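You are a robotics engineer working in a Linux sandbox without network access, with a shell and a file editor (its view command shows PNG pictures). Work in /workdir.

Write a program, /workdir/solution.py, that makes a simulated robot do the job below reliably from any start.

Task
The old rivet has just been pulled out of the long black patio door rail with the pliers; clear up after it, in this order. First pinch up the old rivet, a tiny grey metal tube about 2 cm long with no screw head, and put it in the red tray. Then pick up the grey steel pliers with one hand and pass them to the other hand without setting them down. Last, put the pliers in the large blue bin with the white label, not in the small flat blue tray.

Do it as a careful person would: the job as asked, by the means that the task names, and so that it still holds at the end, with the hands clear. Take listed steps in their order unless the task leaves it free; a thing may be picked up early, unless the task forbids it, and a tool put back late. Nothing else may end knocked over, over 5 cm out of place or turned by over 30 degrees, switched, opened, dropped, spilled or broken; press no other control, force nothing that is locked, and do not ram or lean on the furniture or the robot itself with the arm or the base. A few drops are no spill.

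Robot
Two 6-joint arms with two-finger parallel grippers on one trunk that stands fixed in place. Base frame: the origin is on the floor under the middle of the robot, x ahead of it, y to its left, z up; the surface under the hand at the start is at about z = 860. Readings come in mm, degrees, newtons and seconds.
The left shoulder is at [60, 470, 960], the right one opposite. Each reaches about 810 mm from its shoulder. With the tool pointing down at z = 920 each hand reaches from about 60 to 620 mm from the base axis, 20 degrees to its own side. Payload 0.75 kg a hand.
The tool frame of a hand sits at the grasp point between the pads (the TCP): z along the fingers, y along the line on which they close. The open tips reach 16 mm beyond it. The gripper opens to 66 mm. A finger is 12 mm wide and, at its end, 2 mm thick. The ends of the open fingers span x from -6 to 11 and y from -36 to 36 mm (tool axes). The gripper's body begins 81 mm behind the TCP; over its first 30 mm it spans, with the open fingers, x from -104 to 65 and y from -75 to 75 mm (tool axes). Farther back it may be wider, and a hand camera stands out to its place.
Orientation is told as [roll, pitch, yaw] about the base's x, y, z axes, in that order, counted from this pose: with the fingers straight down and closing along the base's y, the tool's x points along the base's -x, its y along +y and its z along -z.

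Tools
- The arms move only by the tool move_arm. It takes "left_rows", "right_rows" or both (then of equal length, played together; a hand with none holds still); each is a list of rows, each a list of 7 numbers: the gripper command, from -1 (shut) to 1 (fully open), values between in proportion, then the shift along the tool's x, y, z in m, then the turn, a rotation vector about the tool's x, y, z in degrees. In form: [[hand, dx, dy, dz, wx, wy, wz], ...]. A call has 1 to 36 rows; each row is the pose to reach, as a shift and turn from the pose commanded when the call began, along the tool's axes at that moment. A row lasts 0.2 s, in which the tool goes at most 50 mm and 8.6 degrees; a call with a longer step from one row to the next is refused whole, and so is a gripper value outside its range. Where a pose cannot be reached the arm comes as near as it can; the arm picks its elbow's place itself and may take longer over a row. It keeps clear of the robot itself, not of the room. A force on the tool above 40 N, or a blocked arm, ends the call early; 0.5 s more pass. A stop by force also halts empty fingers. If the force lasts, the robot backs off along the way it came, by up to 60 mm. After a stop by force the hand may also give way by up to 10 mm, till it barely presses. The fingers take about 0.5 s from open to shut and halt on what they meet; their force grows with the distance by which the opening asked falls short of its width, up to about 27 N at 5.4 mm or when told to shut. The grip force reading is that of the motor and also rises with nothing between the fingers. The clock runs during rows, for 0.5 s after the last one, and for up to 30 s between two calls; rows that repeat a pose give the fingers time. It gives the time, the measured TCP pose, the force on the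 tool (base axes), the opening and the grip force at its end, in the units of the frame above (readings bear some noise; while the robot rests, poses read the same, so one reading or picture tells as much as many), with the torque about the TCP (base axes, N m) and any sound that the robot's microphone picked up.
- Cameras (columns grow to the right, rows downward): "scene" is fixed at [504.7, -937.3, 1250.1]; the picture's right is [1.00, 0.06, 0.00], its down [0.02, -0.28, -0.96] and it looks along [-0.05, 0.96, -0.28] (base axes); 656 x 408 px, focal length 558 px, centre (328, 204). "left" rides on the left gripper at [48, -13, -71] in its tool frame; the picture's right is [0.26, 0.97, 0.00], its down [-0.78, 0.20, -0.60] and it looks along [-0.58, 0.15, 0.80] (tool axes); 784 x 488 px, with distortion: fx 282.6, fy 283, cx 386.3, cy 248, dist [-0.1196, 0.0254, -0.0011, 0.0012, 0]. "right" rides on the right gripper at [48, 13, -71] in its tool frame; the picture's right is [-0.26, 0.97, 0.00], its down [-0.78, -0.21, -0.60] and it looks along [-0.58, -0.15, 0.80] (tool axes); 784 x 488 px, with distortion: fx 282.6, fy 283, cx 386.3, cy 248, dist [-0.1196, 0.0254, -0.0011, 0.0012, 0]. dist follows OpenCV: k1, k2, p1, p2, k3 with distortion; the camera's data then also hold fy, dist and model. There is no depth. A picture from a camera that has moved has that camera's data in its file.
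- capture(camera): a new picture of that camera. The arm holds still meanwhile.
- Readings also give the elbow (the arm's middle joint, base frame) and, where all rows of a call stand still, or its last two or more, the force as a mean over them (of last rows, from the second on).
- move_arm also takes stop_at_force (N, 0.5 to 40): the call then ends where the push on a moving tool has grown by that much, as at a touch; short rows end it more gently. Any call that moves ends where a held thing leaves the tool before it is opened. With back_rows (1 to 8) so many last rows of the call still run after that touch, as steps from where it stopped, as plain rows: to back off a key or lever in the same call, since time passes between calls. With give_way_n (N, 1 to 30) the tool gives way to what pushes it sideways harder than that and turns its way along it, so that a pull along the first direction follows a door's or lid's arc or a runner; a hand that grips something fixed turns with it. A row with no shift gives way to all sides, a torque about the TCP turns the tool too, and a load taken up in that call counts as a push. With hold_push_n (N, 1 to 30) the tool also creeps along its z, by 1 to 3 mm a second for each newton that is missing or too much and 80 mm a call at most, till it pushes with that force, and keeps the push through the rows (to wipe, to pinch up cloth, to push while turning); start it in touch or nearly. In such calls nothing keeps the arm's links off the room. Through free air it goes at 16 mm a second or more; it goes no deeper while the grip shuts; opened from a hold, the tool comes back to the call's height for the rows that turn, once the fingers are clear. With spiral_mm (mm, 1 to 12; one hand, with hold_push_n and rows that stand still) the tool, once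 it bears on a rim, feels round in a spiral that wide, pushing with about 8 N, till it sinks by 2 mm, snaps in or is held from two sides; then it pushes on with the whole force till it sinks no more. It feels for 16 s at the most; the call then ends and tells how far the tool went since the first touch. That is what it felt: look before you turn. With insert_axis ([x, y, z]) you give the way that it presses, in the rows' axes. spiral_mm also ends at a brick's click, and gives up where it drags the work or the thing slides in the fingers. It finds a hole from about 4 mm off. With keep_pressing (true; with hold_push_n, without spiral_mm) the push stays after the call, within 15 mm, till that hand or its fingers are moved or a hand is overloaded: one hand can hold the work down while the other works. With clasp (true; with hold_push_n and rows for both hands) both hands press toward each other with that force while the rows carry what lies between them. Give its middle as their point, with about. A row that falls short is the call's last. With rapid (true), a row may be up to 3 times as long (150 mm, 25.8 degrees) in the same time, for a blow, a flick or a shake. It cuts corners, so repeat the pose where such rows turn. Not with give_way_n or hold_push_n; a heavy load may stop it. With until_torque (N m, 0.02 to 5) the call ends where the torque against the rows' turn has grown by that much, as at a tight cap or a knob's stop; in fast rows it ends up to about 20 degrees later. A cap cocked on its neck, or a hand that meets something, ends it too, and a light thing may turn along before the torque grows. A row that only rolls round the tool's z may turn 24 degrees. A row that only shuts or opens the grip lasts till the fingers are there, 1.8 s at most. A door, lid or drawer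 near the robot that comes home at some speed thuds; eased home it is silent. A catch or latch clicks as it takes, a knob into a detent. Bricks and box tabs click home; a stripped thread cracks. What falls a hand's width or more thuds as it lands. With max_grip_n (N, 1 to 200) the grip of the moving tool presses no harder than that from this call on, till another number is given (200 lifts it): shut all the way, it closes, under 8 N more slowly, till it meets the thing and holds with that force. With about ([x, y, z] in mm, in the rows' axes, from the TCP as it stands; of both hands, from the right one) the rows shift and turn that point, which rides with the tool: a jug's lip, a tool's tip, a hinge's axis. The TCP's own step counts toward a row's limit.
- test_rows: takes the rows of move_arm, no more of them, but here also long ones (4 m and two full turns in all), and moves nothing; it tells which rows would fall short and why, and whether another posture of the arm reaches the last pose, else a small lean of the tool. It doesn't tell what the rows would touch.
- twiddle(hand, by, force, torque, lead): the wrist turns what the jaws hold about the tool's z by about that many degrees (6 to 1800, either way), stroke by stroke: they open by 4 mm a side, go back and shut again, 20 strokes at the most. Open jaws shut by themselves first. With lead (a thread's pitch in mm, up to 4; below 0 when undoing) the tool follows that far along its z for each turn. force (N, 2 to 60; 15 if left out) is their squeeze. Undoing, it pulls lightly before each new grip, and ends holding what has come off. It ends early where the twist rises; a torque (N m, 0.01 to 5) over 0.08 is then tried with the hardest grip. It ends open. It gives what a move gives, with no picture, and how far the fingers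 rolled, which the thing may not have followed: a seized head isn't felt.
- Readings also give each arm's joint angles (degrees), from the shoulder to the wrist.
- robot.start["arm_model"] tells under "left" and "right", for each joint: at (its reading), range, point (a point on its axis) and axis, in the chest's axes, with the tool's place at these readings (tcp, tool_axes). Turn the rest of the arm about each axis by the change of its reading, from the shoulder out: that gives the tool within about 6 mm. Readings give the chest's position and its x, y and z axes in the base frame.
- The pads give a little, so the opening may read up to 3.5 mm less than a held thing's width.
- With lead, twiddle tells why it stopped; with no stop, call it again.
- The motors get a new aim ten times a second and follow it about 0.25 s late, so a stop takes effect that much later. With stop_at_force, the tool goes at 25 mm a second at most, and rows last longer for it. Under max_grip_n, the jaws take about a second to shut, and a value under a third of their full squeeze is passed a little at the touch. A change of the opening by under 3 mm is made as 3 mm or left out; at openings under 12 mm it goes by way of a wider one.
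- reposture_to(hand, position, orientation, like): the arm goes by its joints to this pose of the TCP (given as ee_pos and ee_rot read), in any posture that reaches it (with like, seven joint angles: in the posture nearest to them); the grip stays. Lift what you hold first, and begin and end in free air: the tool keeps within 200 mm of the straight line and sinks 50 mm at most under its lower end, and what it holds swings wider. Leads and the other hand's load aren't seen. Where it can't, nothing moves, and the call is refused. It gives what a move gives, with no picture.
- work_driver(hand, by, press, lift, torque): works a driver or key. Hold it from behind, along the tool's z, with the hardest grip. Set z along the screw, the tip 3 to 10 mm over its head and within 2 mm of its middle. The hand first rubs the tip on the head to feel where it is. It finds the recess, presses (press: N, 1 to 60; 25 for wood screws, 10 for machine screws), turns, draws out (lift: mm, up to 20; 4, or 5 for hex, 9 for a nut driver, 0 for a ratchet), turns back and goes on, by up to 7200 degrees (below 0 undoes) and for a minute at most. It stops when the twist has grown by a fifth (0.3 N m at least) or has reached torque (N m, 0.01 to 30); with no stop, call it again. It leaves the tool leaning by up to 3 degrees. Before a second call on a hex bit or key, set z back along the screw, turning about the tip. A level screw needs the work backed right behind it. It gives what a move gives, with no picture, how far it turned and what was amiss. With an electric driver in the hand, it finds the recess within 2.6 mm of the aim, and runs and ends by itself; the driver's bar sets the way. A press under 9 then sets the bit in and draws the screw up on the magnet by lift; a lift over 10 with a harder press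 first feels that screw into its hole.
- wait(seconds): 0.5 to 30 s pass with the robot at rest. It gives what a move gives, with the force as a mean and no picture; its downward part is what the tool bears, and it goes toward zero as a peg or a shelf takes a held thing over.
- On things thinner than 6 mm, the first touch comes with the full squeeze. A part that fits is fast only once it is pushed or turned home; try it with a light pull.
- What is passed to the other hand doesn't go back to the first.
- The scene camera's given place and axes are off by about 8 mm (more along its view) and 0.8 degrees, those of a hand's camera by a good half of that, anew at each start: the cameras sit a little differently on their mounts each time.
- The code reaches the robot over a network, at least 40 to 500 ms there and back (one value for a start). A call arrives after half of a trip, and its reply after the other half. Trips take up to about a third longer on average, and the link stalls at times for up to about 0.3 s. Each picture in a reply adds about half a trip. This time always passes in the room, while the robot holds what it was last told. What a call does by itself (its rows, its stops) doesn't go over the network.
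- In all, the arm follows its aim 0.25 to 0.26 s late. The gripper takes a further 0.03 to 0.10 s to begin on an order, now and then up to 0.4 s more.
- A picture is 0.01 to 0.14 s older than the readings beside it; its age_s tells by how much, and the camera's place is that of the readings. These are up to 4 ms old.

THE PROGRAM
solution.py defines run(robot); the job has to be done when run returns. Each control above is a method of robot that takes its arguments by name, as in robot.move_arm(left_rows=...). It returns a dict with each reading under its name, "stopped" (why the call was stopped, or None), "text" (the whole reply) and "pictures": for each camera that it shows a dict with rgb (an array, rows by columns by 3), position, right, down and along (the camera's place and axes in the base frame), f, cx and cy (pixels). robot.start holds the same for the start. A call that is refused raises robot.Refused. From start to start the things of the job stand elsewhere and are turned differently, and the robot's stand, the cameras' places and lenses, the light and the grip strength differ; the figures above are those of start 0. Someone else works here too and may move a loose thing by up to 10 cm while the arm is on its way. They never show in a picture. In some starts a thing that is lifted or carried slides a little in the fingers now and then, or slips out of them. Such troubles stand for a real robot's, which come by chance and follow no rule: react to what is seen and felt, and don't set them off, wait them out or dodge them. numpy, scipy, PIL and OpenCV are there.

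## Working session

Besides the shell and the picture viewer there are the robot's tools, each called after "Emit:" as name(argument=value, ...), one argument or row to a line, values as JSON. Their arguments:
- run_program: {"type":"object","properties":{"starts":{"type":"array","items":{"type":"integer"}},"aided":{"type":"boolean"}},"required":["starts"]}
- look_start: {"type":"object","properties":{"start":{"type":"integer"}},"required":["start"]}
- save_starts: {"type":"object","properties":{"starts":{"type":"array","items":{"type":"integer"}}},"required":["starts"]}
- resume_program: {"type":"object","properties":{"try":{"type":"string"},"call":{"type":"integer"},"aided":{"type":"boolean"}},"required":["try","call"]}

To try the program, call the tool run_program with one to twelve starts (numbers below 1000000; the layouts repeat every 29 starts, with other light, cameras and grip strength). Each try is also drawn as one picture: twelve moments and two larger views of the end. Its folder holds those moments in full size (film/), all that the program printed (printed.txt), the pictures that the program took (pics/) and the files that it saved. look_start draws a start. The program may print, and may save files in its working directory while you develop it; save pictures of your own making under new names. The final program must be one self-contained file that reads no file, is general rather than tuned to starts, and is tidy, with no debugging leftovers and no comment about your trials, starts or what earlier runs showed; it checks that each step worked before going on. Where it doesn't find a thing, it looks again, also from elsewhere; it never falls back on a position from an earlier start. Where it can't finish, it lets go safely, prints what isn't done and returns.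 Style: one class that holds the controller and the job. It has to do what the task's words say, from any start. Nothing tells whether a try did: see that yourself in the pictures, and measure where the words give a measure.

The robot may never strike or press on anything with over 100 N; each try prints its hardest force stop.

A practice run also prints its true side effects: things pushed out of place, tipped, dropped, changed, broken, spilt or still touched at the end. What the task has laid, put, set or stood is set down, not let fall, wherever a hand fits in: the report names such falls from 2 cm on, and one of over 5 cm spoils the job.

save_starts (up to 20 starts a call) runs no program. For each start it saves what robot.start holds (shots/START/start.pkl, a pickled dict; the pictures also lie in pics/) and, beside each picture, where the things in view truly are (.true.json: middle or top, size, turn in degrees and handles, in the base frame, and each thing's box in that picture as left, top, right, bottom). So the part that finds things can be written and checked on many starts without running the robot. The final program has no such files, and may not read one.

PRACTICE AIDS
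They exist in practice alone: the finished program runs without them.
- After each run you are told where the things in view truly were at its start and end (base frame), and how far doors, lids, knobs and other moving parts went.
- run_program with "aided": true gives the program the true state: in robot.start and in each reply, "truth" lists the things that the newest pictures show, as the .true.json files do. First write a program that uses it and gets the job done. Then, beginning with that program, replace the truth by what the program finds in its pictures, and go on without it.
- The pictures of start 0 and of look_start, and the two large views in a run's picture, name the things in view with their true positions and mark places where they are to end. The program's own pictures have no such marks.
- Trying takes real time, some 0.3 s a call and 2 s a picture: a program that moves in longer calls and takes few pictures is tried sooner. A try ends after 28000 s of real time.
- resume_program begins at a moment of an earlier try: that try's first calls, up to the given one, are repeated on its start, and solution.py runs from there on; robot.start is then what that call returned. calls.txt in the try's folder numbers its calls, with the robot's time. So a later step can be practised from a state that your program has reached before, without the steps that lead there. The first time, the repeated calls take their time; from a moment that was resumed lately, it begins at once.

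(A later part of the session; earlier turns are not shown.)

Emit:
run_program(
  starts=[17,8,10,26],
  aided=true,
)

```text
start 17: the program ran to its end; ended at 289 s after 113 calls; force stops 0; side effects: none; picture: runs/012_start17/film.png
truly, at the start (base frame, mm): old hollow rivet middle [370.0, 70.0, 862.0], turned -90.0 degrees; red scrap tray middle [468.0, -73.0, 875.0], turned -8.0 degrees; slip-joint pliers middle [680.0, -104.0, 866.0], turned 135.0 degrees; blue roller bin middle [545.0, 172.0, 890.0], turned 93.0 degrees; driver chuck middle [353.0, -229.0, 885.0], turned to -0.0 degrees (shut 0.0, open 360.0); old slotted screw middle [379.0, 254.0, 898.0], turned 0.0 degrees; torque collar middle [351.0, -256.0, 885.0], turned to 80.0 degrees (shut 0.0, open 240.0); worn wheel at the rail's vice end middle [360.0, 313.0, 897.0], turned to 0.0 degrees (shut 0.0, open 360.0); direction switch middle [319.0, -306.0, 885.0], slid to 14.0 (shut 0.0, open 14.0); driver trigger middle [389.0, -294.0, 885.0], slid to -0.0 (shut 0.0, open 8.0); cordless driver middle [399.0, -320.0, 885.0], turned 86.0 degrees; orange front battery latch middle [493.0, -298.0, 885.0], turned to -0.0 degrees (shut 0.0, open 7.0); orange-latched battery middle [483.0, -326.0, 885.0], turned 86.0 degrees; deck board offcut middle [388.0, 434.0, 872.0], turned -90.0 degrees; pliers handle middle [655.0, -112.0, 864.0], turned to 11.0 degrees (shut 0.0, open 26.0)
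truly, at the end (base frame, mm): old hollow rivet middle [467.0, -75.0, 866.0], turned -42.0 degrees; red scrap tray middle [468.0, -73.0, 875.0], turned -8.0 degrees; slip-joint pliers middle [537.0, 167.0, 869.0], turned 147.0 degrees; blue roller bin middle [545.0, 172.0, 890.0], turned 93.0 degrees; direction switch middle [319.0, -306.0, 885.0], slid to 14.0 (shut 0.0, open 14.0); cordless driver middle [399.0, -320.0, 885.0], turned 86.0 degrees; torque collar middle [351.0, -256.0, 885.0], turned to 80.0 degrees (shut 0.0, open 240.0); driver trigger middle [389.0, -294.0, 885.0], slid to -0.0 (shut 0.0, open 8.0); driver chuck middle [353.0, -229.0, 885.0], turned to -0.0 degrees (shut 0.0, open 360.0); deck board offcut middle [388.0, 434.0, 872.0], turned -90.0 degrees; orange rear battery latch middle [489.0, -354.0, 885.0], turned to -0.0 degrees (shut 0.0, open 7.0); orange-latched battery middle [483.0, -326.0, 885.0], turned 86.0 degrees; orange front battery latch middle [493.0, -298.0, 885.0], turned to -0.0 degrees (shut 0.0, open 7.0); patio door rail middle [379.0, 670.0, 898.0], turned -90.0 degrees; pliers handle middle [537.0, 184.0, 871.0], turned to 0.0 degrees (shut 0.0, open 26.0)
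truly, parts that move: driver chuck turns from 0 (shut) to 360 (open) degrees: -0 at the start, -0 to -0 on the way, -0 at the end; torque collar turns from 0 (shut) to 240 (open) degrees: 80 at the start, 80 to 80 on the way, 80 at the end; worn wheel at the rail's vice end turns from 0 (shut) to 360 (open) degrees: 0 at the start, 0 to 0 on the way, 0 at the end; direction switch slides from 0 (shut) to 14 (open) mm: 14 at the start, 14 to 14 on the way, 14 at the end; driver trigger slides from 0 (shut) to 8 (open) mm: -0 at the start, -0 to -0 on the way, -0 at the end; orange front battery latch turns from 0 (shut) to 7 (open) degrees: -0 at the start, -0 to -0 on the way, -0 at the end; pliers handle turns from 0 (shut) to 26 (open) degrees: 11 at the start, -0 to 26 on the way, 0 at the end; nylon roller wheel turns from 0 (shut) to 360 (open) degrees: -0 at the start, -0 to -0 on the way, -0 at the end
Done: put the rivet in the red tray
Done: pass the pliers to the other hand
Done: put the pliers in the blue bin
Done: take the hands clear

start 8: the program ran to its end; ended at 204 s after 77 calls; force stops 0; side effects: none; picture: runs/012_start8/film.png
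truly, at the start (base frame, mm): old hollow rivet middle [420.0, 120.0, 862.0], turned -90.0 degrees; red scrap tray middle [483.0, -87.0, 875.0], turned -100.0 degrees; slip-joint pliers middle [704.0, -181.0, 866.0], turned -161.0 degrees; blue roller bin middle [607.0, 204.0, 890.0], turned 87.0 degrees; driver chuck middle [403.0, -178.0, 885.0], turned to -0.0 degrees (shut 0.0, open 360.0); old slotted screw middle [429.0, 304.0, 898.0], turned 0.0 degrees; torque collar middle [402.0, -206.0, 885.0], turned to 80.0 degrees (shut 0.0, open 240.0); direction switch middle [369.0, -256.0, 885.0], slid to 14.0 (shut 0.0, open 14.0); worn door roller middle [419.0, 342.0, 896.0], turned -91.0 degrees; worn wheel at the rail's vice end middle [409.0, 363.0, 897.0], turned to 0.0 degrees (shut 0.0, open 360.0); driver trigger middle [439.0, -244.0, 885.0], slid to -0.0 (shut 0.0, open 8.0); cordless driver middle [449.0, -270.0, 885.0], turned 86.0 degrees; orange front battery latch middle [543.0, -248.0, 885.0], turned to -0.0 degrees (shut 0.0, open 7.0); orange-latched battery middle [533.0, -276.0, 885.0], turned 86.0 degrees; orange rear battery latch middle [539.0, -304.0, 885.0], turned to -0.0 degrees (shut 0.0, open 7.0); deck board offcut middle [438.0, 484.0, 872.0], turned -90.0 degrees
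truly, at the end (base frame, mm): old hollow rivet middle [488.0, -86.0, 866.0], turned -143.0 degrees; red scrap tray middle [483.0, -87.0, 875.0], turned -100.0 degrees; slip-joint pliers middle [596.0, 202.0, 869.0], turned 139.0 degrees; blue roller bin middle [607.0, 204.0, 890.0], turned 86.0 degrees; direction switch middle [369.0, -256.0, 885.0], slid to 14.0 (shut 0.0, open 14.0); cordless driver middle [449.0, -270.0, 885.0], turned 86.0 degrees; torque collar middle [402.0, -206.0, 885.0], turned to 80.0 degrees (shut 0.0, open 240.0); driver trigger middle [439.0, -244.0, 885.0], slid to -0.0 (shut 0.0, open 8.0); driver chuck middle [403.0, -178.0, 885.0], turned to -0.0 degrees (shut 0.0, open 360.0); deck board offcut middle [438.0, 484.0, 872.0], turned -90.0 degrees; orange rear battery latch middle [539.0, -304.0, 885.0], turned to -0.0 degrees (shut 0.0, open 7.0); orange-latched battery middle [533.0, -276.0, 885.0], turned 86.0 degrees; pliers handle middle [599.0, 220.0, 871.0], turned to -0.0 degrees (shut 0.0, open 26.0)
truly, parts that move: driver chuck turns from 0 (shut) to 360 (open) degrees: -0 at the start, -0 to -0 on the way, -0 at the end; torque collar turns from 0 (shut) to 240 (open) degrees: 80 at the start, 80 to 80 on the way, 80 at the end; direction switch slides from 0 (shut) to 14 (open) mm: 14 at the start, 14 to 14 on the way, 14 at the end; worn wheel at the rail's vice end turns from 0 (shut) to 360 (open) degrees: 0 at the start, 0 to 0 on the way, 0 at the end; driver trigger slides from 0 (shut) to 8 (open) mm: -0 at the start, -0 to -0 on the way, -0 at the end; orange front battery latch turns from 0 (shut) to 7 (open) degrees: -0 at the start, -0 to -0 on the way, -0 at the end; orange rear battery latch turns from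 0 (shut) to 7 (open) degrees: -0 at the start, -0 to -0 on the way, -0 at the end; nylon roller wheel turns from 0 (shut) to 360 (open) degrees: -0 at the start, -0 to -0 on the way, -0 at the end
Done: put the rivet in the red tray
Done: pass the pliers to the other hand
Done: put the pliers in the blue bin
Done: take the hands clear

start 10: the program ran to its end; ended at 1654 s after 656 calls; force stops 0; side effects: none; picture: runs/012_start10/film.png
truly, at the start (base frame, mm): old hollow rivet middle [370.0, -80.0, 862.0], turned -90.0 degrees; red scrap tray middle [448.0, -328.0, 875.0], turned -169.0 degrees; slip-joint pliers middle [667.0, -270.0, 866.0], turned -97.0 degrees; blue roller bin middle [518.0, -41.0, 890.0], turned 85.0 degrees; old slotted screw middle [379.0, 104.0, 898.0], turned 0.0 degrees; worn door roller middle [369.0, 142.0, 896.0], turned -91.0 degrees; worn wheel at the rail's vice end middle [359.0, 163.0, 897.0], turned to 0.0 degrees (shut 0.0, open 360.0); driver chuck middle [353.0, -378.0, 885.0], turned to -0.0 degrees (shut 0.0, open 360.0); torque collar middle [352.0, -406.0, 885.0], turned to 80.0 degrees (shut 0.0, open 240.0); driver trigger middle [389.0, -444.0, 885.0], slid to -0.0 (shut 0.0, open 8.0); direction switch middle [319.0, -456.0, 885.0], slid to 14.0 (shut 0.0, open 14.0); cordless driver middle [399.0, -470.0, 885.0], turned 86.0 degrees; orange front battery latch middle [493.0, -448.0, 885.0], turned to -0.0 degrees (shut 0.0, open 7.0); orange-latched battery middle [483.0, -476.0, 885.0], turned 86.0 degrees; deck board offcut middle [388.0, 284.0, 872.0], turned -90.0 degrees; pliers handle middle [690.0, -284.0, 864.0], turned to 11.0 degrees (shut 0.0, open 26.0)
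truly, at the end (base frame, mm): old hollow rivet middle [449.0, -328.0, 866.0], turned -72.0 degrees; red scrap tray middle [448.0, -328.0, 875.0], turned -168.0 degrees; slip-joint pliers middle [643.0, -339.0, 866.0], turned 43.0 degrees; blue roller bin middle [530.0, -116.0, 890.0], turned 87.0 degrees; driver chuck middle [353.0, -378.0, 885.0], turned to -0.0 degrees (shut 0.0, open 360.0); torque collar middle [352.0, -406.0, 885.0], turned to 80.0 degrees (shut 0.0, open 240.0); direction switch middle [319.0, -456.0, 885.0], slid to 14.0 (shut 0.0, open 14.0); deck board offcut middle [388.0, 284.0, 872.0], turned -90.0 degrees; driver trigger middle [389.0, -444.0, 885.0], slid to -0.0 (shut 0.0, open 8.0); cordless driver middle [399.0, -470.0, 885.0], turned 86.0 degrees; patio door rail middle [379.0, 520.0, 898.0], turned -90.0 degrees; orange front battery latch middle [493.0, -448.0, 885.0], turned to -0.0 degrees (shut 0.0, open 7.0); orange-latched battery middle [483.0, -476.0, 885.0], turned 86.0 degrees; old slotted screw middle [379.0, 104.0, 898.0], turned 0.0 degrees
truly, parts that move: worn wheel at the rail's vice end turns from 0 (shut) to 360 (open) degrees: 0 at the start, 0 to 0 on the way, 0 at the end; driver chuck turns from 0 (shut) to 360 (open) degrees: -0 at the start, -0 to -0 on the way, -0 at the end; torque collar turns from 0 (shut) to 240 (open) degrees: 80 at the start, 80 to 80 on the way, 80 at the end; driver trigger slides from 0 (shut) to 8 (open) mm: -0 at the start, -0 to -0 on the way, -0 at the end; direction switch slides from 0 (shut) to 14 (open) mm: 14 at the start, 14 to 14 on the way, 14 at the end; orange front battery latch turns from 0 (shut) to 7 (open) degrees: -0 at the start, -0 to -0 on the way, -0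 at the end; pliers handle turns from 0 (shut) to 26 (open) degrees: 11 at the start, -0 to 26 on the way, 25.9 at the end; nylon roller wheel turns from 0 (shut) to 360 (open) degrees: -0 at the start, -0 to -0 on the way, -0 at the end
Done: put the rivet in the red tray
Not done: pass the pliers to the other hand
Not done: put the pliers in the blue bin
Done: take the hands clear

start 26: the program ran to its end; ended at 267 s after 108 calls; force stops 0; side effects: none; picture: runs/012_start26/film.png
truly, at the start (base frame, mm): old hollow rivet middle [370.0, -30.0, 862.0], turned -90.0 degrees; red scrap tray middle [432.0, -251.0, 875.0], turned -82.0 degrees; slip-joint pliers middle [693.0, -236.0, 866.0], turned -109.0 degrees; blue roller bin middle [530.0, 14.0, 890.0], turned 81.0 degrees; old slotted screw middle [379.0, 154.0, 898.0], turned 0.0 degrees; driver chuck middle [353.0, -328.0, 885.0], turned to -0.0 degrees (shut 0.0, open 360.0); worn door roller middle [369.0, 192.0, 896.0], turned -91.0 degrees; worn wheel at the rail's vice end middle [359.0, 213.0, 897.0], turned to 0.0 degrees (shut 0.0, open 360.0); torque collar middle [352.0, -356.0, 885.0], turned to 80.0 degrees (shut 0.0, open 240.0); direction switch middle [319.0, -406.0, 885.0], slid to 14.0 (shut 0.0, open 14.0); driver trigger middle [389.0, -394.0, 885.0], slid to -0.0 (shut 0.0, open 8.0); cordless driver middle [399.0, -420.0, 885.0], turned 86.0 degrees; orange-latched battery middle [483.0, -426.0, 885.0], turned 86.0 degrees; deck board offcut middle [388.0, 334.0, 872.0], turned -90.0 degrees; orange rear battery latch middle [489.0, -454.0, 885.0], turned to -0.0 degrees (shut 0.0, open 7.0)
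truly, at the end (base frame, mm): old hollow rivet middle [431.0, -251.0, 866.0], turned -58.0 degrees; red scrap tray middle [432.0, -251.0, 875.0], turned -82.0 degrees; slip-joint pliers middle [520.0, 16.0, 869.0], turned 134.0 degrees; blue roller bin middle [530.0, 14.0, 890.0], turned 81.0 degrees; direction switch middle [319.0, -406.0, 885.0], slid to 14.0 (shut 0.0, open 14.0); torque collar middle [352.0, -356.0, 885.0], turned to 80.0 degrees (shut 0.0, open 240.0); driver chuck middle [353.0, -328.0, 885.0], turned to -0.0 degrees (shut 0.0, open 360.0); cordless driver middle [399.0, -420.0, 885.0], turned 86.0 degrees; driver trigger middle [389.0, -394.0, 885.0], slid to -0.0 (shut 0.0, open 8.0); deck board offcut middle [388.0, 334.0, 872.0], turned -90.0 degrees; patio door rail middle [379.0, 570.0, 898.0], turned -90.0 degrees; orange front battery latch middle [493.0, -398.0, 885.0], turned to -0.0 degrees (shut 0.0, open 7.0); orange-latched battery middle [483.0, -426.0, 885.0], turned 86.0 degrees; orange rear battery latch middle [489.0, -454.0, 885.0], turned to -0.0 degrees (shut 0.0, open 7.0)
truly, parts that move: driver chuck turns from 0 (shut) to 360 (open) degrees: -0 at the start, -0 to -0 on the way, -0 at the end; worn wheel at the rail's vice end turns from 0 (shut) to 360 (open) degrees: 0 at the start, 0 to 0 on the way, 0 at the end; torque collar turns from 0 (shut) to 240 (open) degrees: 80 at the start, 80 to 80 on the way, 80 at the end; direction switch slides from 0 (shut) to 14 (open) mm: 14 at the start, 14 to 14 on the way, 14 at the end; driver trigger slides from 0 (shut) to 8 (open) mm: -0 at the start, -0 to -0 on the way, -0 at the end; orange rear battery latch turns from 0 (shut) to 7 (open) degrees: -0 at the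 start, -0 to -0 on the way, -0 at the end; nylon roller wheel turns from 0 (shut) to 360 (open) degrees: -0 at the start, -0 to -0 on the way, -0 at the end; steel roller wheel turns from 0 (shut) to 360 (open) degrees: -0 at the start, -0 to -0 on the way, -0 at the end
Done: put the rivet in the red tray
Done: pass the pliers to the other hand
Done: put the pliers in the blue bin
Done: take the hands clear
```

```bash
cd /workdir; ls; ls runs | tail -30; wc -l src/*.py; cat src/lg.sh
```

```text
dev
pics
runs
shots
solution.py
src
start0
003_start0
004_start0
005_start1
005_start2
005_start3
006_start0
007_start0
008_start0
009_start0
009_start17
009_start19
009_start7
010_start12
010_start16
010_start17
010_start19
010_start4
010_start7
011_start17
012_start10
012_start17
012_start26
012_start8
     5 src/build.py
   631 src/ctl.py
   584 src/ctl_v1.py
    58 src/dbg.py
    13 src/fake.py
   153 src/geo.py
    28 src/off.py
     8 src/off2.py
    40 src/pl_off.py
    80 src/plan.py
    26 src/rv.py
    15 src/rvd.py
   377 src/see.py
   341 src/see_old.py
    20 src/t1.py
     6 src/t10.py
     9 src/t11.py
    20 src/t12.py
    24 src/t13.py
    26 src/t14.py
    18 src/t15.py
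    17 src/t16.py
    11 src/t17.py
    16 src/t2.py
    13 src/t3.py
    16 src/t4.py
     8 src/t5.py
    20 src/t6.py
     6 src/t7.py
    30 src/t8.py
    22 src/t9.py
  2641 total
#!/bin/bash
# lg.sh run [from to]
grep -v "move \|miss\|find_box [a-z]* None\|<< level" /workdir/runs/$1/log.txt | awk -v a=${2:-0} -v b=${3:-9999} '{n=substr($1,2)+0; if(n>=a&&n<=b)print}' | sed 's/  */ /g; s/hinge=0.00 //; s/pose=//g; s/\[ /[/g' | cut -c1-${W:-200}
```

```bash
cd /workdir/src; cat geo.py see.py
```

```text
"""Clear the bench: old rivet into the red tray, pliers from hand to hand and into the blue bin.

Lengths are in mm and angles in degrees. A pose is a 4 x 4 matrix, in the base frame unless said otherwise.
"""
from contextlib import suppress
from itertools import product
from types import SimpleNamespace as Rec

import cv2
import numpy as np
from numpy.linalg import inv, norm
from scipy.ndimage import map_coordinates
from scipy.optimize import least_squares
from scipy.spatial.transform import Rotation

BENCH_Z = 860.0
FULL_OPENING = 66.0
TIP = np.array([2.7, 0.0, 16.4])
JOINTS = [0, 1, 3, 4, 5, 6]
WRIST_REACH = 586.0
UP = np.array([0.0, 0.0, 1.0])


# Geometry

def unit(v):
    v = np.asarray(v, float)
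    return v / np.maximum(norm(v, axis=-1, keepdims=True), 1e-9)


def pose(axes=np.eye(3), place=(0, 0, 0)):
    axes, place = np.asarray(axes, float), np.asarray(place, float)
    out = np.zeros(np.broadcast_shapes(axes.shape[:-2], place.shape[:-1]) + (4, 4))
    out[..., :3, :3], out[..., :3, 3], out[..., 3, 3] = axes, place, 1
    return out


def vector(x, y, z):
    return np.stack(np.broadcast_arrays(x, y, z), -1).astype(float)


def shift(x=0, y=0, z=0):
    return pose(place=vector(x, y, z))


def spin(x=0, y=0, z=0):
    return pose(Rotation.from_rotvec(vector(x, y, z), degrees=True).as_matrix())


def nudge(six):
    return shift(*six[:3]) @ spin(*six[3:6])


def place_of(frame):
    return frame[..., :3, 3]


def turn_of(frame):
    return Rotation.from_matrix(frame[..., :3, :3]).as_rotvec(degrees=True)


def yaw_of(frame):
    return np.degrees(np.arctan2(frame[..., 1, 0], frame[..., 0, 0]))


def carry(frame, points):
    return points @ np.swapaxes(frame[..., :3, :3], -1, -2) + (place_of(frame) if frame.ndim == 2 else place_of(frame)[:, None])


def levelled(frame, z=BENCH_Z):
    return shift(frame[0, 3], frame[1, 3], z) @ spin(z=yaw_of(frame))


def grid(**ranges):
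    """All combinations of the given values, one flat array per name."""
    columns = np.array(list(product(*ranges.values())), float).T
    return Rec(**dict(zip(ranges, columns)))


DOWN = spin(y=180)
TIP_TO_TOOL = shift(*-TIP)


def read_pose(reply, hand):
    axes = Rotation.from_euler('xyz', reply[hand + '_ee_rot'], degrees=True).as_matrix()
    return pose(axes, reply[hand + '_ee_pos']) @ DOWN


# Arm kinematics

def chain_of(start, hand):
    model = start['arm_model'][hand]
    chest = pose(np.array(start['chest axes']).T, start['chest position'])
    points = carry(chest, np.array(model['point'])[JOINTS])
    upper, fore = points[2] - points[1], points[4] - points[2]
    side = np.sign(model['axis'][0][2])
    return Rec(shoulder=points[1], upper=norm(upper), fore=norm(fore), reach=WRIST_REACH,
               hand=norm(carry(chest, np.array(model['tcp'])) - points[4]),
               crook=model['at'][JOINTS[2]] - np.degrees(np.arccos(unit(upper) @ unit(fore))),
               sign=np.array([side, 1, 1, side, 1, side]), limits=np.array(model['range'], float)[JOINTS])


def euler(order, *angles):
    return Rotation.from_euler(order, np.stack(angles, -1), degrees=True).as_matrix()


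def forward(chain, joints):
    q = np.moveaxis(joints * chain.sign, -1, 0)
    upper, fore = euler('ZY', q[0], q[1] + chain.crook), euler('ZY', q[0], q[1] + q[2])
    tool = fore @ euler('ZYZ', *q[3:])
    return pose(tool, chain.shoulder + chain.upper * upper[..., 2] + chain.fore * fore[..., 2] + chain.hand * tool[..., 2])


def inverse(chain, tool):
    """Joint angles for tool poses, and the room that is left to the arm's limits (below 0: out of reach)."""
    wrist = place_of(tool) - chain.hand * tool[..., :3, 2] - chain.shoulder
    span, a, b = norm(wrist, axis=-1), chain.upper, chain.fore
    bend = np.arccos(np.clip((span ** 2 - a * a - b * b) / (2 * a * b), -1, 1))
    lean = np.arctan2(norm(wrist[..., :2], axis=-1), wrist[..., 2]) - np.arctan2(b * np.sin(bend), a + b * np.cos(bend))
    swing = np.arctan2(wrist[..., 1], wrist[..., 0])
    m = np.swapaxes(euler('ZY', np.degrees(swing), np.degrees(lean + bend)), -1, -2) @ tool[..., :3, :3]
    q = np.stack([swing, lean, bend, np.arctan2(m[..., 1, 2], m[..., 0, 2]), np.arccos(np.clip(m[..., 2, 2], -1, 1)),
                  np.arctan2(m[..., 2, 1], -m[..., 2, 0])], -1)
    q = (np.degrees(q) + [0, -chain.crook, chain.crook, 0, 0, 0]) * chain.sign
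    slack = np.minimum(q - chain.limits[:, 0], chain.limits[:, 1] - q)[..., [0, 1, 3, 4, 5]].min(-1)
    return q, np.minimum(chain.reach - span, 2 * np.minimum(slack - 3, q[..., 4] - 8))


def within_reach(chain, tool):
    """The same fingertip places, with the tool leant toward the shoulder as far as the arm's length demands."""
    tip = tool[..., :3, :3] @ TIP + place_of(tool)
    back, home = place_of(tool) - chain.hand * tool[..., :3, 2] - tip, chain.shoulder - tip
    a, b = norm(back, axis=-1), norm(home, axis=-1)
    angle = np.arccos(np.clip((unit(back) * unit(home)).sum(-1), -1, 1))
    allowed = np.arccos(np.clip((a * a + b * b - chain.reach ** 2) / (2 * a * b), -1, 1))
    turn = unit(np.cross(back, home)) * np.degrees(np.maximum(angle - allowed, 0))[..., None]
    return pose(place=tip) @ spin(*turn.T) @ pose(place=-tip) @ tool


def turned(axes, frame):
    """A frame turned where it stands."""
    return pose(axes @ frame[..., :3, :3], place_of(frame))


def apart(a, b):
    """The level distance between two frames."""
    return norm((place_of(a) - place_of(b))[..., :2], axis=-1)


def tilt_of(frame):
    return np.degrees(np.arccos(np.clip(frame[..., 2, 2], -1, 1)))


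from geo import *
# Shapes. A finger's y counts outward from half the opening.

FINGER_EDGES = [((7.7, 0.1, 16.6), (-2.15, 0.0, 16.4), np.linspace(0.2, 0.8, 5)),
                ((-2.15, 0.0, 16.4), (-26.44, 6.73, -50.0), np.linspace(0.03, 0.9, 20)),
                ((16.91, 22.33, -30.0), (7.72, 2.18, 16.0), np.linspace(0.15, 0.96, 16))]
FINGER_PARTS = [np.array([(7.7, 0, 16.5), (-2.2, 0, 16.5), (7.7, 2.2, 16.5), (-2.2, 2.2, 16.5), (17, 22.5, -30),
                          (-19, 22.5, -30), (18, 5.5, -38), (-26.6, 6.8, -52), (-26.6, 27, -52), (19, 26, -40)]),
                np.array([(x, y, z) for y in (6.5, 28) for x, z in
                          ((18, -37), (23, -42.5), (26, -46.5), (27, -51), (25.5, -55), (20, -66), (-26, -66), (-26.6, -52))])]
BOXES = {'tray': np.array([150.0, 120.0, 30.0]), 'bin': np.array([170.0, 200.0, 60.0])}
BOX_WALL = 3.0
RIVET_SIZE = np.array([23.0, 5.0])

# One half of the shut pliers, counter-clockwise, with the bolt at the origin and x toward the jaws.
PLIERS_EDGES = [[(41.5, 0.5), (41.8, 3)],
                [(41.5, 3.2), (36.2, 7), (29.5, 10.2), (22, 12.6), (13, 13.9), (-5, 13.9)],
                [(-33.2, -5), (-54, -12.4), (-74.1, -16.4), (-94, -19.1), (-114, -20.4), (-133.9, -20), (-152.9, -18.3)],
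                [(-157.2, -20.7), (-157.2, -22.3)],
                [(-152.8, -22.3), (-133.9, -25.1), (-114, -25.6), (-94.1, -24.5), (-74.1, -22), (-54.1, -18.4),
                 (-31.9, -12.7), (-20, -12.9), (-8, -13.5)],
                [(16.3, 3.9), (22, 5.9), (27, 4.2)],
                [(31, 0.3), (40.5, 0.3)]]
PLIERS_THICKNESS = 8.0
PLIERS_BLOCKS = [np.array(list(product(x, (-y, y), (-9, 9)))) for x, y in (((20, 44), 11), ((-30, 25), 16), ((-160, -30), 24))]
PLIERS_MIDDLE = -58.0
PLIERS_BALANCE = -42.0


def finger_points(points, side, width):
    return (points + [0, width / 2, 0]) * [1, side, 1]


def along_edges(corners, gap):
    """Points spread along a polyline, and its direction at each."""
    points, ways = [], []
    for a, b in zip(corners, corners[1:]):
        a, b = np.array(a, float), np.array(b, float)
        count = max(int(norm(b - a) / gap), 3)
        points.append(a + (np.arange(count)[:, None] + 0.5) / count * (b - a))
        ways.append(np.tile(unit(b - a), (count, 1)))
    return np.concatenate(points), np.concatenate(ways)


def box_corners(size, radius=7.5):
    angles = np.radians([quarter + part for quarter in (0, 90, 180, 270) for part in (0, 45, 90)])
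    signs = np.repeat([(1, 1), (-1, 1), (-1, -1), (1, -1)], 3, 0)
    ring = signs * (size[:2] / 2 - radius) + radius * np.column_stack([np.cos(angles), np.sin(angles)])
    return np.array([(x, y, z) for z in (2.0, size[2]) for x, y in ring])


def box_outline(size, camera):
    """The silhouette of a box seen from a camera pose given in the box's frame."""
    corners = box_corners(size)
    seen = carry(inv(camera), corners)
    hull = cv2.convexHull((seen[:, :2] / np.maximum(seen[:, 2:], 5)).astype(np.float32), returnPoints=False).ravel()
    points, ways = along_edges(corners[np.r_[hull, hull[0]]], 3.0)
    return points, ways, points - [0, 0, size[2] / 2], np.zeros_like(points)


def pliers_outline(hinge, camera):
    """The silhouette of the pliers, and how far each of its points moves as the hinge opens by a degree."""
    points, ways = (np.concatenate(part) for part in zip(*(along_edges(edge, 2.5) for edge in PLIERS_EDGES)))
    lapped = (points[:, 0] > -31) & (points[:, 0] < 11)
    points, ways = (carry(spin(z=hinge / 2), np.pad(part, ((0, 0), (0, 1)))) for part in (points, ways))
    out, opening = np.cross(ways, UP), np.cross(UP, points) * np.radians(0.5)
    halves = []
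    for flip in (np.ones(3), np.array([1, -1, -1])):
        eye = place_of(camera) * flip
        lower = (((eye - points) * out).sum(1) > 0) == (eye[2] > 0)
        height = np.where(lower, np.where(lapped, 0, -0.5), 0.5) * PLIERS_THICKNESS
        halves.append(np.array([points + height[:, None] * UP, ways, out, opening]) * flip)
    return np.concatenate(halves, 1)


def pliers_polygons(hinge):
    half = np.concatenate(PLIERS_EDGES[:5] + [[(11, -12), (11, 0)]] + PLIERS_EDGES[5:])
    half = carry(spin(z=hinge / 2), np.pad(half, ((0, 0), (0, 1))))[:, :2]
    return [half, half * [1, -1]]


def rectangle(size):
    return [np.array([(1, 1), (-1, 1), (-1, -1), (1, -1)]) * np.asarray(size[:2]) / 2]


# Pictures

def lens_of(picture):
    return Rec(focal=np.array([picture['f'], picture.get('fy', picture['f'])]), centre=np.array([picture['cx'], picture['cy']]),
               dist=np.array(picture.get('dist', np.zeros(5)), float), shape=picture['rgb'].shape[:2])


def camera_of(picture):
    u, _, v = np.linalg.svd(np.column_stack([picture['right'], picture['down'], picture['along']]))
    return pose(u @ v, picture['position'])


def to_pixels(lens, points):
    x, y = (np.clip(points[..., k] / np.maximum(points[..., 2], 1e-3), -4, 4) for k in (0, 1))
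    k1, k2, p1, p2, k3 = lens.dist
    r = x * x + y * y
    gain = 1 + r * (k1 + r * (k2 + r * k3))
    bent = np.stack([x * gain + 2 * p1 * x * y + p2 * (r + 2 * x * x), y * gain + p1 * (r + 2 * y * y) + 2 * p2 * x * y], -1)
    return bent * lens.focal + lens.centre


def disc(radius):
    return cv2.getStructuringElement(cv2.MORPH_ELLIPSE, (2 * radius + 1,) * 2)


def sample(image, pixels):
    return map_coordinates(image, [pixels[..., 1], pixels[..., 0]], order=1, mode='nearest')


def project(view, points):
    """The pixels of points, and whether the picture shows them clear of the fingers."""
    seen = carry(inv(view.camera), points)
    pixels = to_pixels(view.lens, seen)
    inside = ((pixels > 3) & (pixels < np.array(view.lens.shape[::-1]) - 4)).all(-1)
    ahead = seen[..., 2] > np.maximum(15, 0.4 * norm(seen[..., :2], axis=-1))
    return pixels, inside & ahead & (sample(view.hidden, pixels) < 0.5)


def pixel_size(view, frame):
    return norm(place_of(frame) - place_of(view.camera)) / view.lens.focal[0]


def cover(lens, camera, parts):
    """The pixels that convex parts take up in a camera's picture."""
    mask = np.zeros(lens.shape, np.uint8)
    for part in parts:
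        seen = carry(inv(camera), part)
        seen = seen[seen[:, 2] > 2]
        hull = cv2.convexHull((seen[:, :2] / seen[:, 2:]).astype(np.float32))[:, 0]
        border = np.concatenate([np.linspace(a, b, 60) for a, b in zip(hull, np.roll(hull, -1, 0))])
        pixels = to_pixels(lens, np.pad(border, ((0, 0), (0, 1)), constant_values=1))
        cv2.fillPoly(mask, [np.round(np.clip(pixels, -3000, 3000)).astype(np.int32)], 1)
    return mask.astype(np.float32)


def make_view(picture, tool, mount, width, held=()):
    """A picture with its maps: how red, blue and olive each pixel is, and its log brightness."""
    lens = lens_of(picture)
    rgb = cv2.GaussianBlur(picture['rgb'].astype(np.float32), (0, 0), 0.9) + 4
    fingers = [finger_points(part, side, width) for side, part in product((-1, 1), FINGER_PARTS)]
    hidden, grey = cv2.dilate(cover(lens, mount, [*fingers, *held]), disc(4)), rgb.mean(2)
    plain = (hidden < 0.5) & (np.ptp(rgb, axis=2) < 0.25 * grey)
    white = np.median(rgb[plain & (grey >= np.median(grey[plain]))], 0) if plain.any() else np.full(3, 128, np.float32)
    rgb *= white.mean() / white
    red, green, blue = cv2.split(rgb)
    olive = np.log(green) - 0.35 * np.log(red) - 0.65 * np.log(blue)
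    lit = np.clip((rgb.max(2) - 25) / 20, 0, 1)
    redness = (red - green) / (red + green) - 2 * np.maximum(np.abs(green - blue) / (green + blue) - 0.15, 0)
    blueness = (blue - red) / (blue + red) - 2 * np.maximum((red - green) / (red + green), 0)
    view = Rec(lens=lens, tool=tool, camera=tool @ mount, hidden=hidden, light=np.log(grey),
               tray=np.clip((redness - 0.09) / 0.18, 0, 1) * lit, bin=np.clip((blueness - 0.1) / 0.14, 0, 1) * lit,
               olive=np.clip(olive / 0.09, -0.3, 1.3) * lit)
    odd = (grey < 0.35 * white.mean()) | (np.ptp(rgb, axis=2) > 0.4 * grey)
    view.clutter = (odd & (view.tray < 0.3) & (view.bin < 0.3)).astype(np.float32)
    return view


def peer_into(view, box, size):
    """A view cut down to what shows through the opening of a box."""
    rim = box_corners(size - [2 * BOX_WALL, 2 * BOX_WALL, 0])[12:]
    return Rec(**{**vars(view), 'hidden': np.maximum(view.hidden, 1 - cover(view.lens, view.camera, [carry(box, rim)]))})


def strongest_edges(image, pixels, normals, reach):
    """Along each normal, the place where the image falls most steeply, and by how much."""
    steps = np.linspace(-reach, reach, 41)
    spots = pixels[:, None] + steps[:, None] * normals[:, None]
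    drop = sample(image, spots - normals[:, None]) - sample(image, spots + normals[:, None])
    best = (drop * (1 - 0.4 * (steps / reach) ** 2 * (reach > 3))).argmax(1)
    rows = np.arange(len(best))
    return spots[rows, best], drop[rows, best] * (best > 0) * (best < len(steps) - 1)


def calibrate_mount(picture, mount, width):
    """The camera's true pose on the gripper, from the edges of the fingers, and the share of them that fit."""
    lens, points, ahead, sides = lens_of(picture), [], [], []
    for side, (a, b, parts) in product((-1, 1), FINGER_EDGES):
        for store, offset in ((points, 0), (ahead, 0.01)):
            store.append(finger_points(a + (parts[:, None] + offset) * np.subtract(b, a), side, width))
        sides += [side] * len(parts)
    points, ahead, sides = np.concatenate(points), np.concatenate(ahead), np.array(sides)

    def outline(camera):
        pixels = to_pixels(lens, carry(inv(camera), points))
        way = unit(to_pixels(lens, carry(inv(camera), ahead)) - pixels)
        return pixels, way[..., ::-1] * [-1, 1] * sides[:, None]

    def mounted(six):
        return shift(*six[:3]) @ mount @ spin(*six[3:])

    dark = -cv2.GaussianBlur(picture['rgb'].mean(2).astype(np.float32), (0, 0), 0.8)
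    trial = grid(x=np.arange(-13, 14), y=np.arange(-13, 14), z=np.arange(-16, 17, 2))
    pixels, normals = outline(shift(trial.x, trial.y, trial.z) @ mount)
    root = np.sqrt(-dark)
    best = np.clip(sample(root, pixels + 3 * normals) - sample(root, pixels - 3 * normals), -2, 3).sum(1).argmax()
    six = np.array([trial.x[best], trial.y[best], trial.z[best], 0, 0, 0])
    for reach in (7, 4, 2):
        edges, drop = strongest_edges(dark, *outline(mounted(six)), reach)

        def misfit(six):
            pixels, normals = outline(mounted(six))
            return np.r_[((edges - pixels) * normals).sum(1) * (drop > 8) / 0.3, six / [4, 4, 5, 0.45, 0.45, 0.45]]

        fit = least_squares(misfit, six, loss='cauchy')
        six = fit.x
    return mounted(six), ((drop > 8) & (np.abs(fit.fun[:-6]) < 2)).reshape(2, -1).mean(1).min()


def flatten(view, image, plane, half, step):
    """An image as it lies on a plane, seen square on, and where the picture shows that plane."""
    ticks = np.arange(-(half // step), half // step + 1) * step
    pixels, seen = project(view, carry(plane, vector(ticks[None], ticks[:, None], 0)))
    return cv2.remap(image, pixels.astype(np.float32), None, cv2.INTER_LINEAR), seen


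def match_shape(evidence, step, polygons, band, yaws, radius=np.inf, count=1):
    """The best places for a shape on a map that is 1 where it fits, -1 where not and 0 where unknown."""
    half = int((max(norm(p, axis=1).max() for p in polygons) + band) / step) + 2
    scores = []
    for yaw in yaws:
        inside = np.zeros((2 * half + 1,) * 2, np.uint8)
        for polygon in polygons:
            turned = polygon @ spin(z=yaw)[:2, :2].T / step + half
            cv2.fillPoly(inside, [np.round(turned * 16).astype(np.int32)], 1, shift=4)
        around = cv2.dilate(inside, disc(round(band / step))) - inside
        stencil = (inside / inside.sum() - around / around.sum()) / 2
        scores.append(cv2.filter2D(evidence.astype(np.float32), -1, stencil, borderType=cv2.BORDER_CONSTANT))
    ticks = (np.arange(len(evidence)) - len(evidence) // 2) * step
    x, y = np.meshgrid(ticks, ticks)
    best, turn = np.where(np.hypot(x, y) <= radius, np.max(scores, 0), -1), np.argmax(scores, 0)
    found = []
    for _ in range(count):
        at = np.unravel_index(best.argmax(), best.shape)
        found.append((float(best[at]), shift(x[at], y[at]) @ spin(z=yaws[turn[at]])))
        best[np.hypot(x - x[at], y - y[at]) < half * step] = -1
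    return found


def fit_outline(view, image, outline, frame, hinge, doubt, reaches):
    """Move a model until its silhouette lies on the edges of an image.

    doubt tells how far the frame may be off in height and in tilt about the point under the hand.
    """
    pivot = shift(*carry(inv(frame), place_of(view.tool))[:2])
    spread = np.array([40, 40, doubt[0], doubt[1], doubt[1], 8, 6])
    change = np.zeros(7)

    def moved(change):
        return frame @ pivot @ nudge(change) @ inv(pivot)

    for reach in reaches:
        now, opened = moved(change), change[6]
        points, ways, out, opening = outline(hinge + opened, inv(now) @ view.camera)
        pixels, shown = project(view, carry(now, points))
        normals = unit(project(view, carry(now, points + 0.1 * ways))[0] - pixels)[:, ::-1] * [1, -1]
        normals *= np.sign(((project(view, carry(now, points + 0.1 * unit(out)))[0] - pixels) * normals).sum(1))[:, None]
        edges, drop = strongest_edges(image, pixels, normals, reach)
        good = shown & (drop > 0.12) & (sample(view.hidden, edges + 2 * normals) < 0.5)
        slack = np.hypot(1, 0.4 * view.lens.focal[0] / norm(points - place_of(inv(now) @ view.camera), axis=1))

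        def misfit(change):
            seen = carry(inv(view.camera) @ moved(change), points + (change[6] - opened) * opening)
            return ((edges - to_pixels(view.lens, seen)) * normals).sum(1) / slack

        for _ in range(4):
            gaps = misfit(change)
            slopes = np.column_stack([(misfit(change + step) - gaps) / 0.01 for step in 0.01 * np.eye(7)])
            weights = good / (1 + (3 * gaps / reach) ** 2) / max(reach, 2) ** 2
            change -= np.linalg.solve(slopes.T @ (weights[:, None] * slopes) + np.diag(spread ** -2.0),
                                      slopes.T @ (weights * gaps) + change / spread ** 2)
    close = good & (np.abs(misfit(change)) < 1.3)
    return Rec(pose=moved(change), hinge=hinge + change[6], shown=shown.mean(), fit=close.sum() / max(shown.sum(), 1))


def find_box(view, kind, plane, radius, doubt=(4, 2.5)):
    """The tray or the bin within a radius of a plane's origin, or None."""
    size, step, image = BOXES[kind], 4.0, getattr(view, kind)
    (low, low_seen), (high, high_seen) = (flatten(view, image, plane @ shift(z=z), radius + 150, step) for z in (4, size[2]))
    evidence = np.where(low_seen & (low < 0.5) | high_seen & (high < 0.5), -1, 1.0 * high_seen)
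    score, spot = match_shape(evidence, step, rectangle(size), 20, np.arange(0, 180, 5), radius)[0]
    if score < 0.25:
        return None
    box = fit_outline(view, image, lambda _, camera: box_outline(size, camera), plane @ spot, 0, doubt, (24, 14, 8, 4, 2))
    box.score = score
    return box if box.fit > 0.6 and box.fit * box.shown > 0.28 else None


def find_pliers(view, frames, radius, turn=180, hinges=(2, 11), doubt=(4, 2.5)):
    """The pliers within a radius and a turn of one of the frames where they are expected, or None."""
    trials, step, yaws = [], 2.0, np.arange(-turn, turn + 1, 5)
    for frame in frames:
        plane = frame @ shift(PLIERS_MIDDLE)
        olive, seen = flatten(view, view.olive, plane, radius + 120, step)
        for hinge in hinges:
            polygons = [polygon - [PLIERS_MIDDLE, 0] for polygon in pliers_polygons(hinge)]
            score, spot = match_shape((2 * np.clip(olive, 0, 1) - 1) * seen, step, polygons, 8, yaws, radius)[0]
            trials.append((score, hinge, plane @ spot @ shift(-PLIERS_MIDDLE)))
    fits = []
    for score, hinge, guess in sorted(trials, key=lambda trial: -trial[0])[:3]:
        if score > 0.12:
            scale = 150 / max(norm(place_of(guess) - place_of(view.camera)), 100)
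            fit = fit_outline(view, view.olive, pliers_outline, guess, hinge, doubt, (max(10 * scale, 4), max(6 * scale, 3), 3, 2, 2))
            fit.score = score
            fits += [fit] if fit.fit > 0.55 and fit.shown > 0.35 else []
    return max(fits, key=lambda fit: fit.fit * fit.shown, default=None)


def speck_in_tray(view, tray):
    """Whether something that is not red shows on the tray's floor."""
    size = BOXES['tray']
    red, seen = flatten(peer_into(view, tray, size), view.tray, tray @ shift(z=BOX_WALL + RIVET_SIZE[1] / 2), 80, 1.0)
    y, x = np.abs(np.indices(red.shape) - len(red) // 2)
    floor = (x < size[0] / 2) & (y < size[1] / 2) & (cv2.erode(seen.astype(np.uint8), disc(2)) > 0)
    return (floor & (red < 0.5)).sum() > 0.25 * RIVET_SIZE.prod()


def fine_edges(view, plane, half, step):
    """How sharp the edges on a plane are, with soft shadows left out, and where the picture shows that plane."""
    light, seen = flatten(view, view.light, plane, half, step)
    narrow, wide = 0.33 / step, (1 + 0.8 * pixel_size(view, plane)) / step
    fine = cv2.GaussianBlur(light, (0, 0), narrow) - cv2.GaussianBlur(light, (0, 0), wide)
    seen = cv2.erode(seen.astype(np.uint8), disc(round(wide))) > 0
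    return np.hypot(*np.gradient(fine)) * wide * seen, seen


def find_rivets(view, plane, radius):
    """Small bars that stand out from an even ground near a plane's origin, the likeliest first."""
    plane = plane @ shift(z=RIVET_SIZE[1] / 2)
    slope, seen = fine_edges(view, plane, radius + 25, 1.0)
    slope = cv2.morphologyEx(slope, cv2.MORPH_CLOSE, disc(2))
    evidence = (2 * np.clip(slope / (0.015 + 6 * np.median(slope[seen] if seen.any() else 1)), 0, 1) - 1) * seen
    rivets = []
    for score, spot in match_shape(evidence, 1.0, rectangle(RIVET_SIZE + 1.5), 6, np.arange(0, 180, 10), radius, 12):
        rivet = measure_rivet(view, plane @ spot) if score > 0.42 else None
        if rivet:
            rivet.score = score
            rivets.append(rivet)
    return sorted(rivets, key=lambda rivet: rivet.crowd + abs(rivet.length - RIVET_SIZE[0]) / 30 - rivet.score / 2)


def measure_rivet(view, frame):
    """Centre and turn a frame on the sharp edges of a small bar; None unless it is grey, stands alone and has the rivet's size."""
    step, half = 0.33, 22
    for _ in range(4):
        slope, seen = fine_edges(view, frame, half, step)
        y, x = (np.indices(slope.shape) - len(slope) // 2) * step
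        window = seen & (np.abs(x) < 16) & (np.abs(y) < 6.5)
        if window.sum() < 2000:
            return None
        slope /= np.percentile(slope[window], 95) + 1e-6
        weight = np.clip(slope - 0.4, 0, 0.3) * window
        points = np.column_stack([x[weight > 0], y[weight > 0]])
        if len(points) < 20:
            return None
        moments = np.cov(points.T, aweights=weight[weight > 0])
        turn = spin(z=np.degrees(np.arctan2(2 * moments[0, 1], moments[0, 0] - moments[1, 1])) / 2)
        along, across = (points @ turn[:2, :2]).T
        low, high = np.column_stack([np.percentile(along, (1, 99)), np.percentile(across, (3, 97))])
        frame = frame @ turn @ shift(*(low + high) / 2)
    blur = 3 * pixel_size(view, frame)
    length, width = high - low - blur
    ends = max((slope[(side * x > 14 + blur) & (np.abs(y) < 5)] > 0.4).mean() for side in (-1, 1))
    sides = sorted((slope[(side * y > 6 + blur) & (np.abs(y) < 14) & (np.abs(x) < 18)] > 0.4).mean() for side in (-1, 1))
    middle = project(view, carry(frame, vector(np.linspace(-8, 8, 9), 0, 0)))[0]
    colour = max(sample(view.tray, middle).mean(), sample(view.bin, middle).mean())
    light = flatten(view, view.light, frame, half, step)[0]
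    core = np.percentile(light[(np.abs(x) < 9) & (np.abs(y) < 2)], 90)
    flanks = [light[(np.abs(x) < 9) & (np.abs(side * y - 4 - blur / 3) < 0.5)].mean() for side in (-1, 1)]
    alone = ends < 0.08 and sides[0] < 0.03 and np.ptp(flanks) < min(0.6, 0.4 + core - max(flanks))
    if alone and 18 < length < 28 and 1 < width < 7.5 and colour < 0.75:
        return Rec(pose=frame, length=length, width=width, crowd=ends + sides[1])
    return None
```

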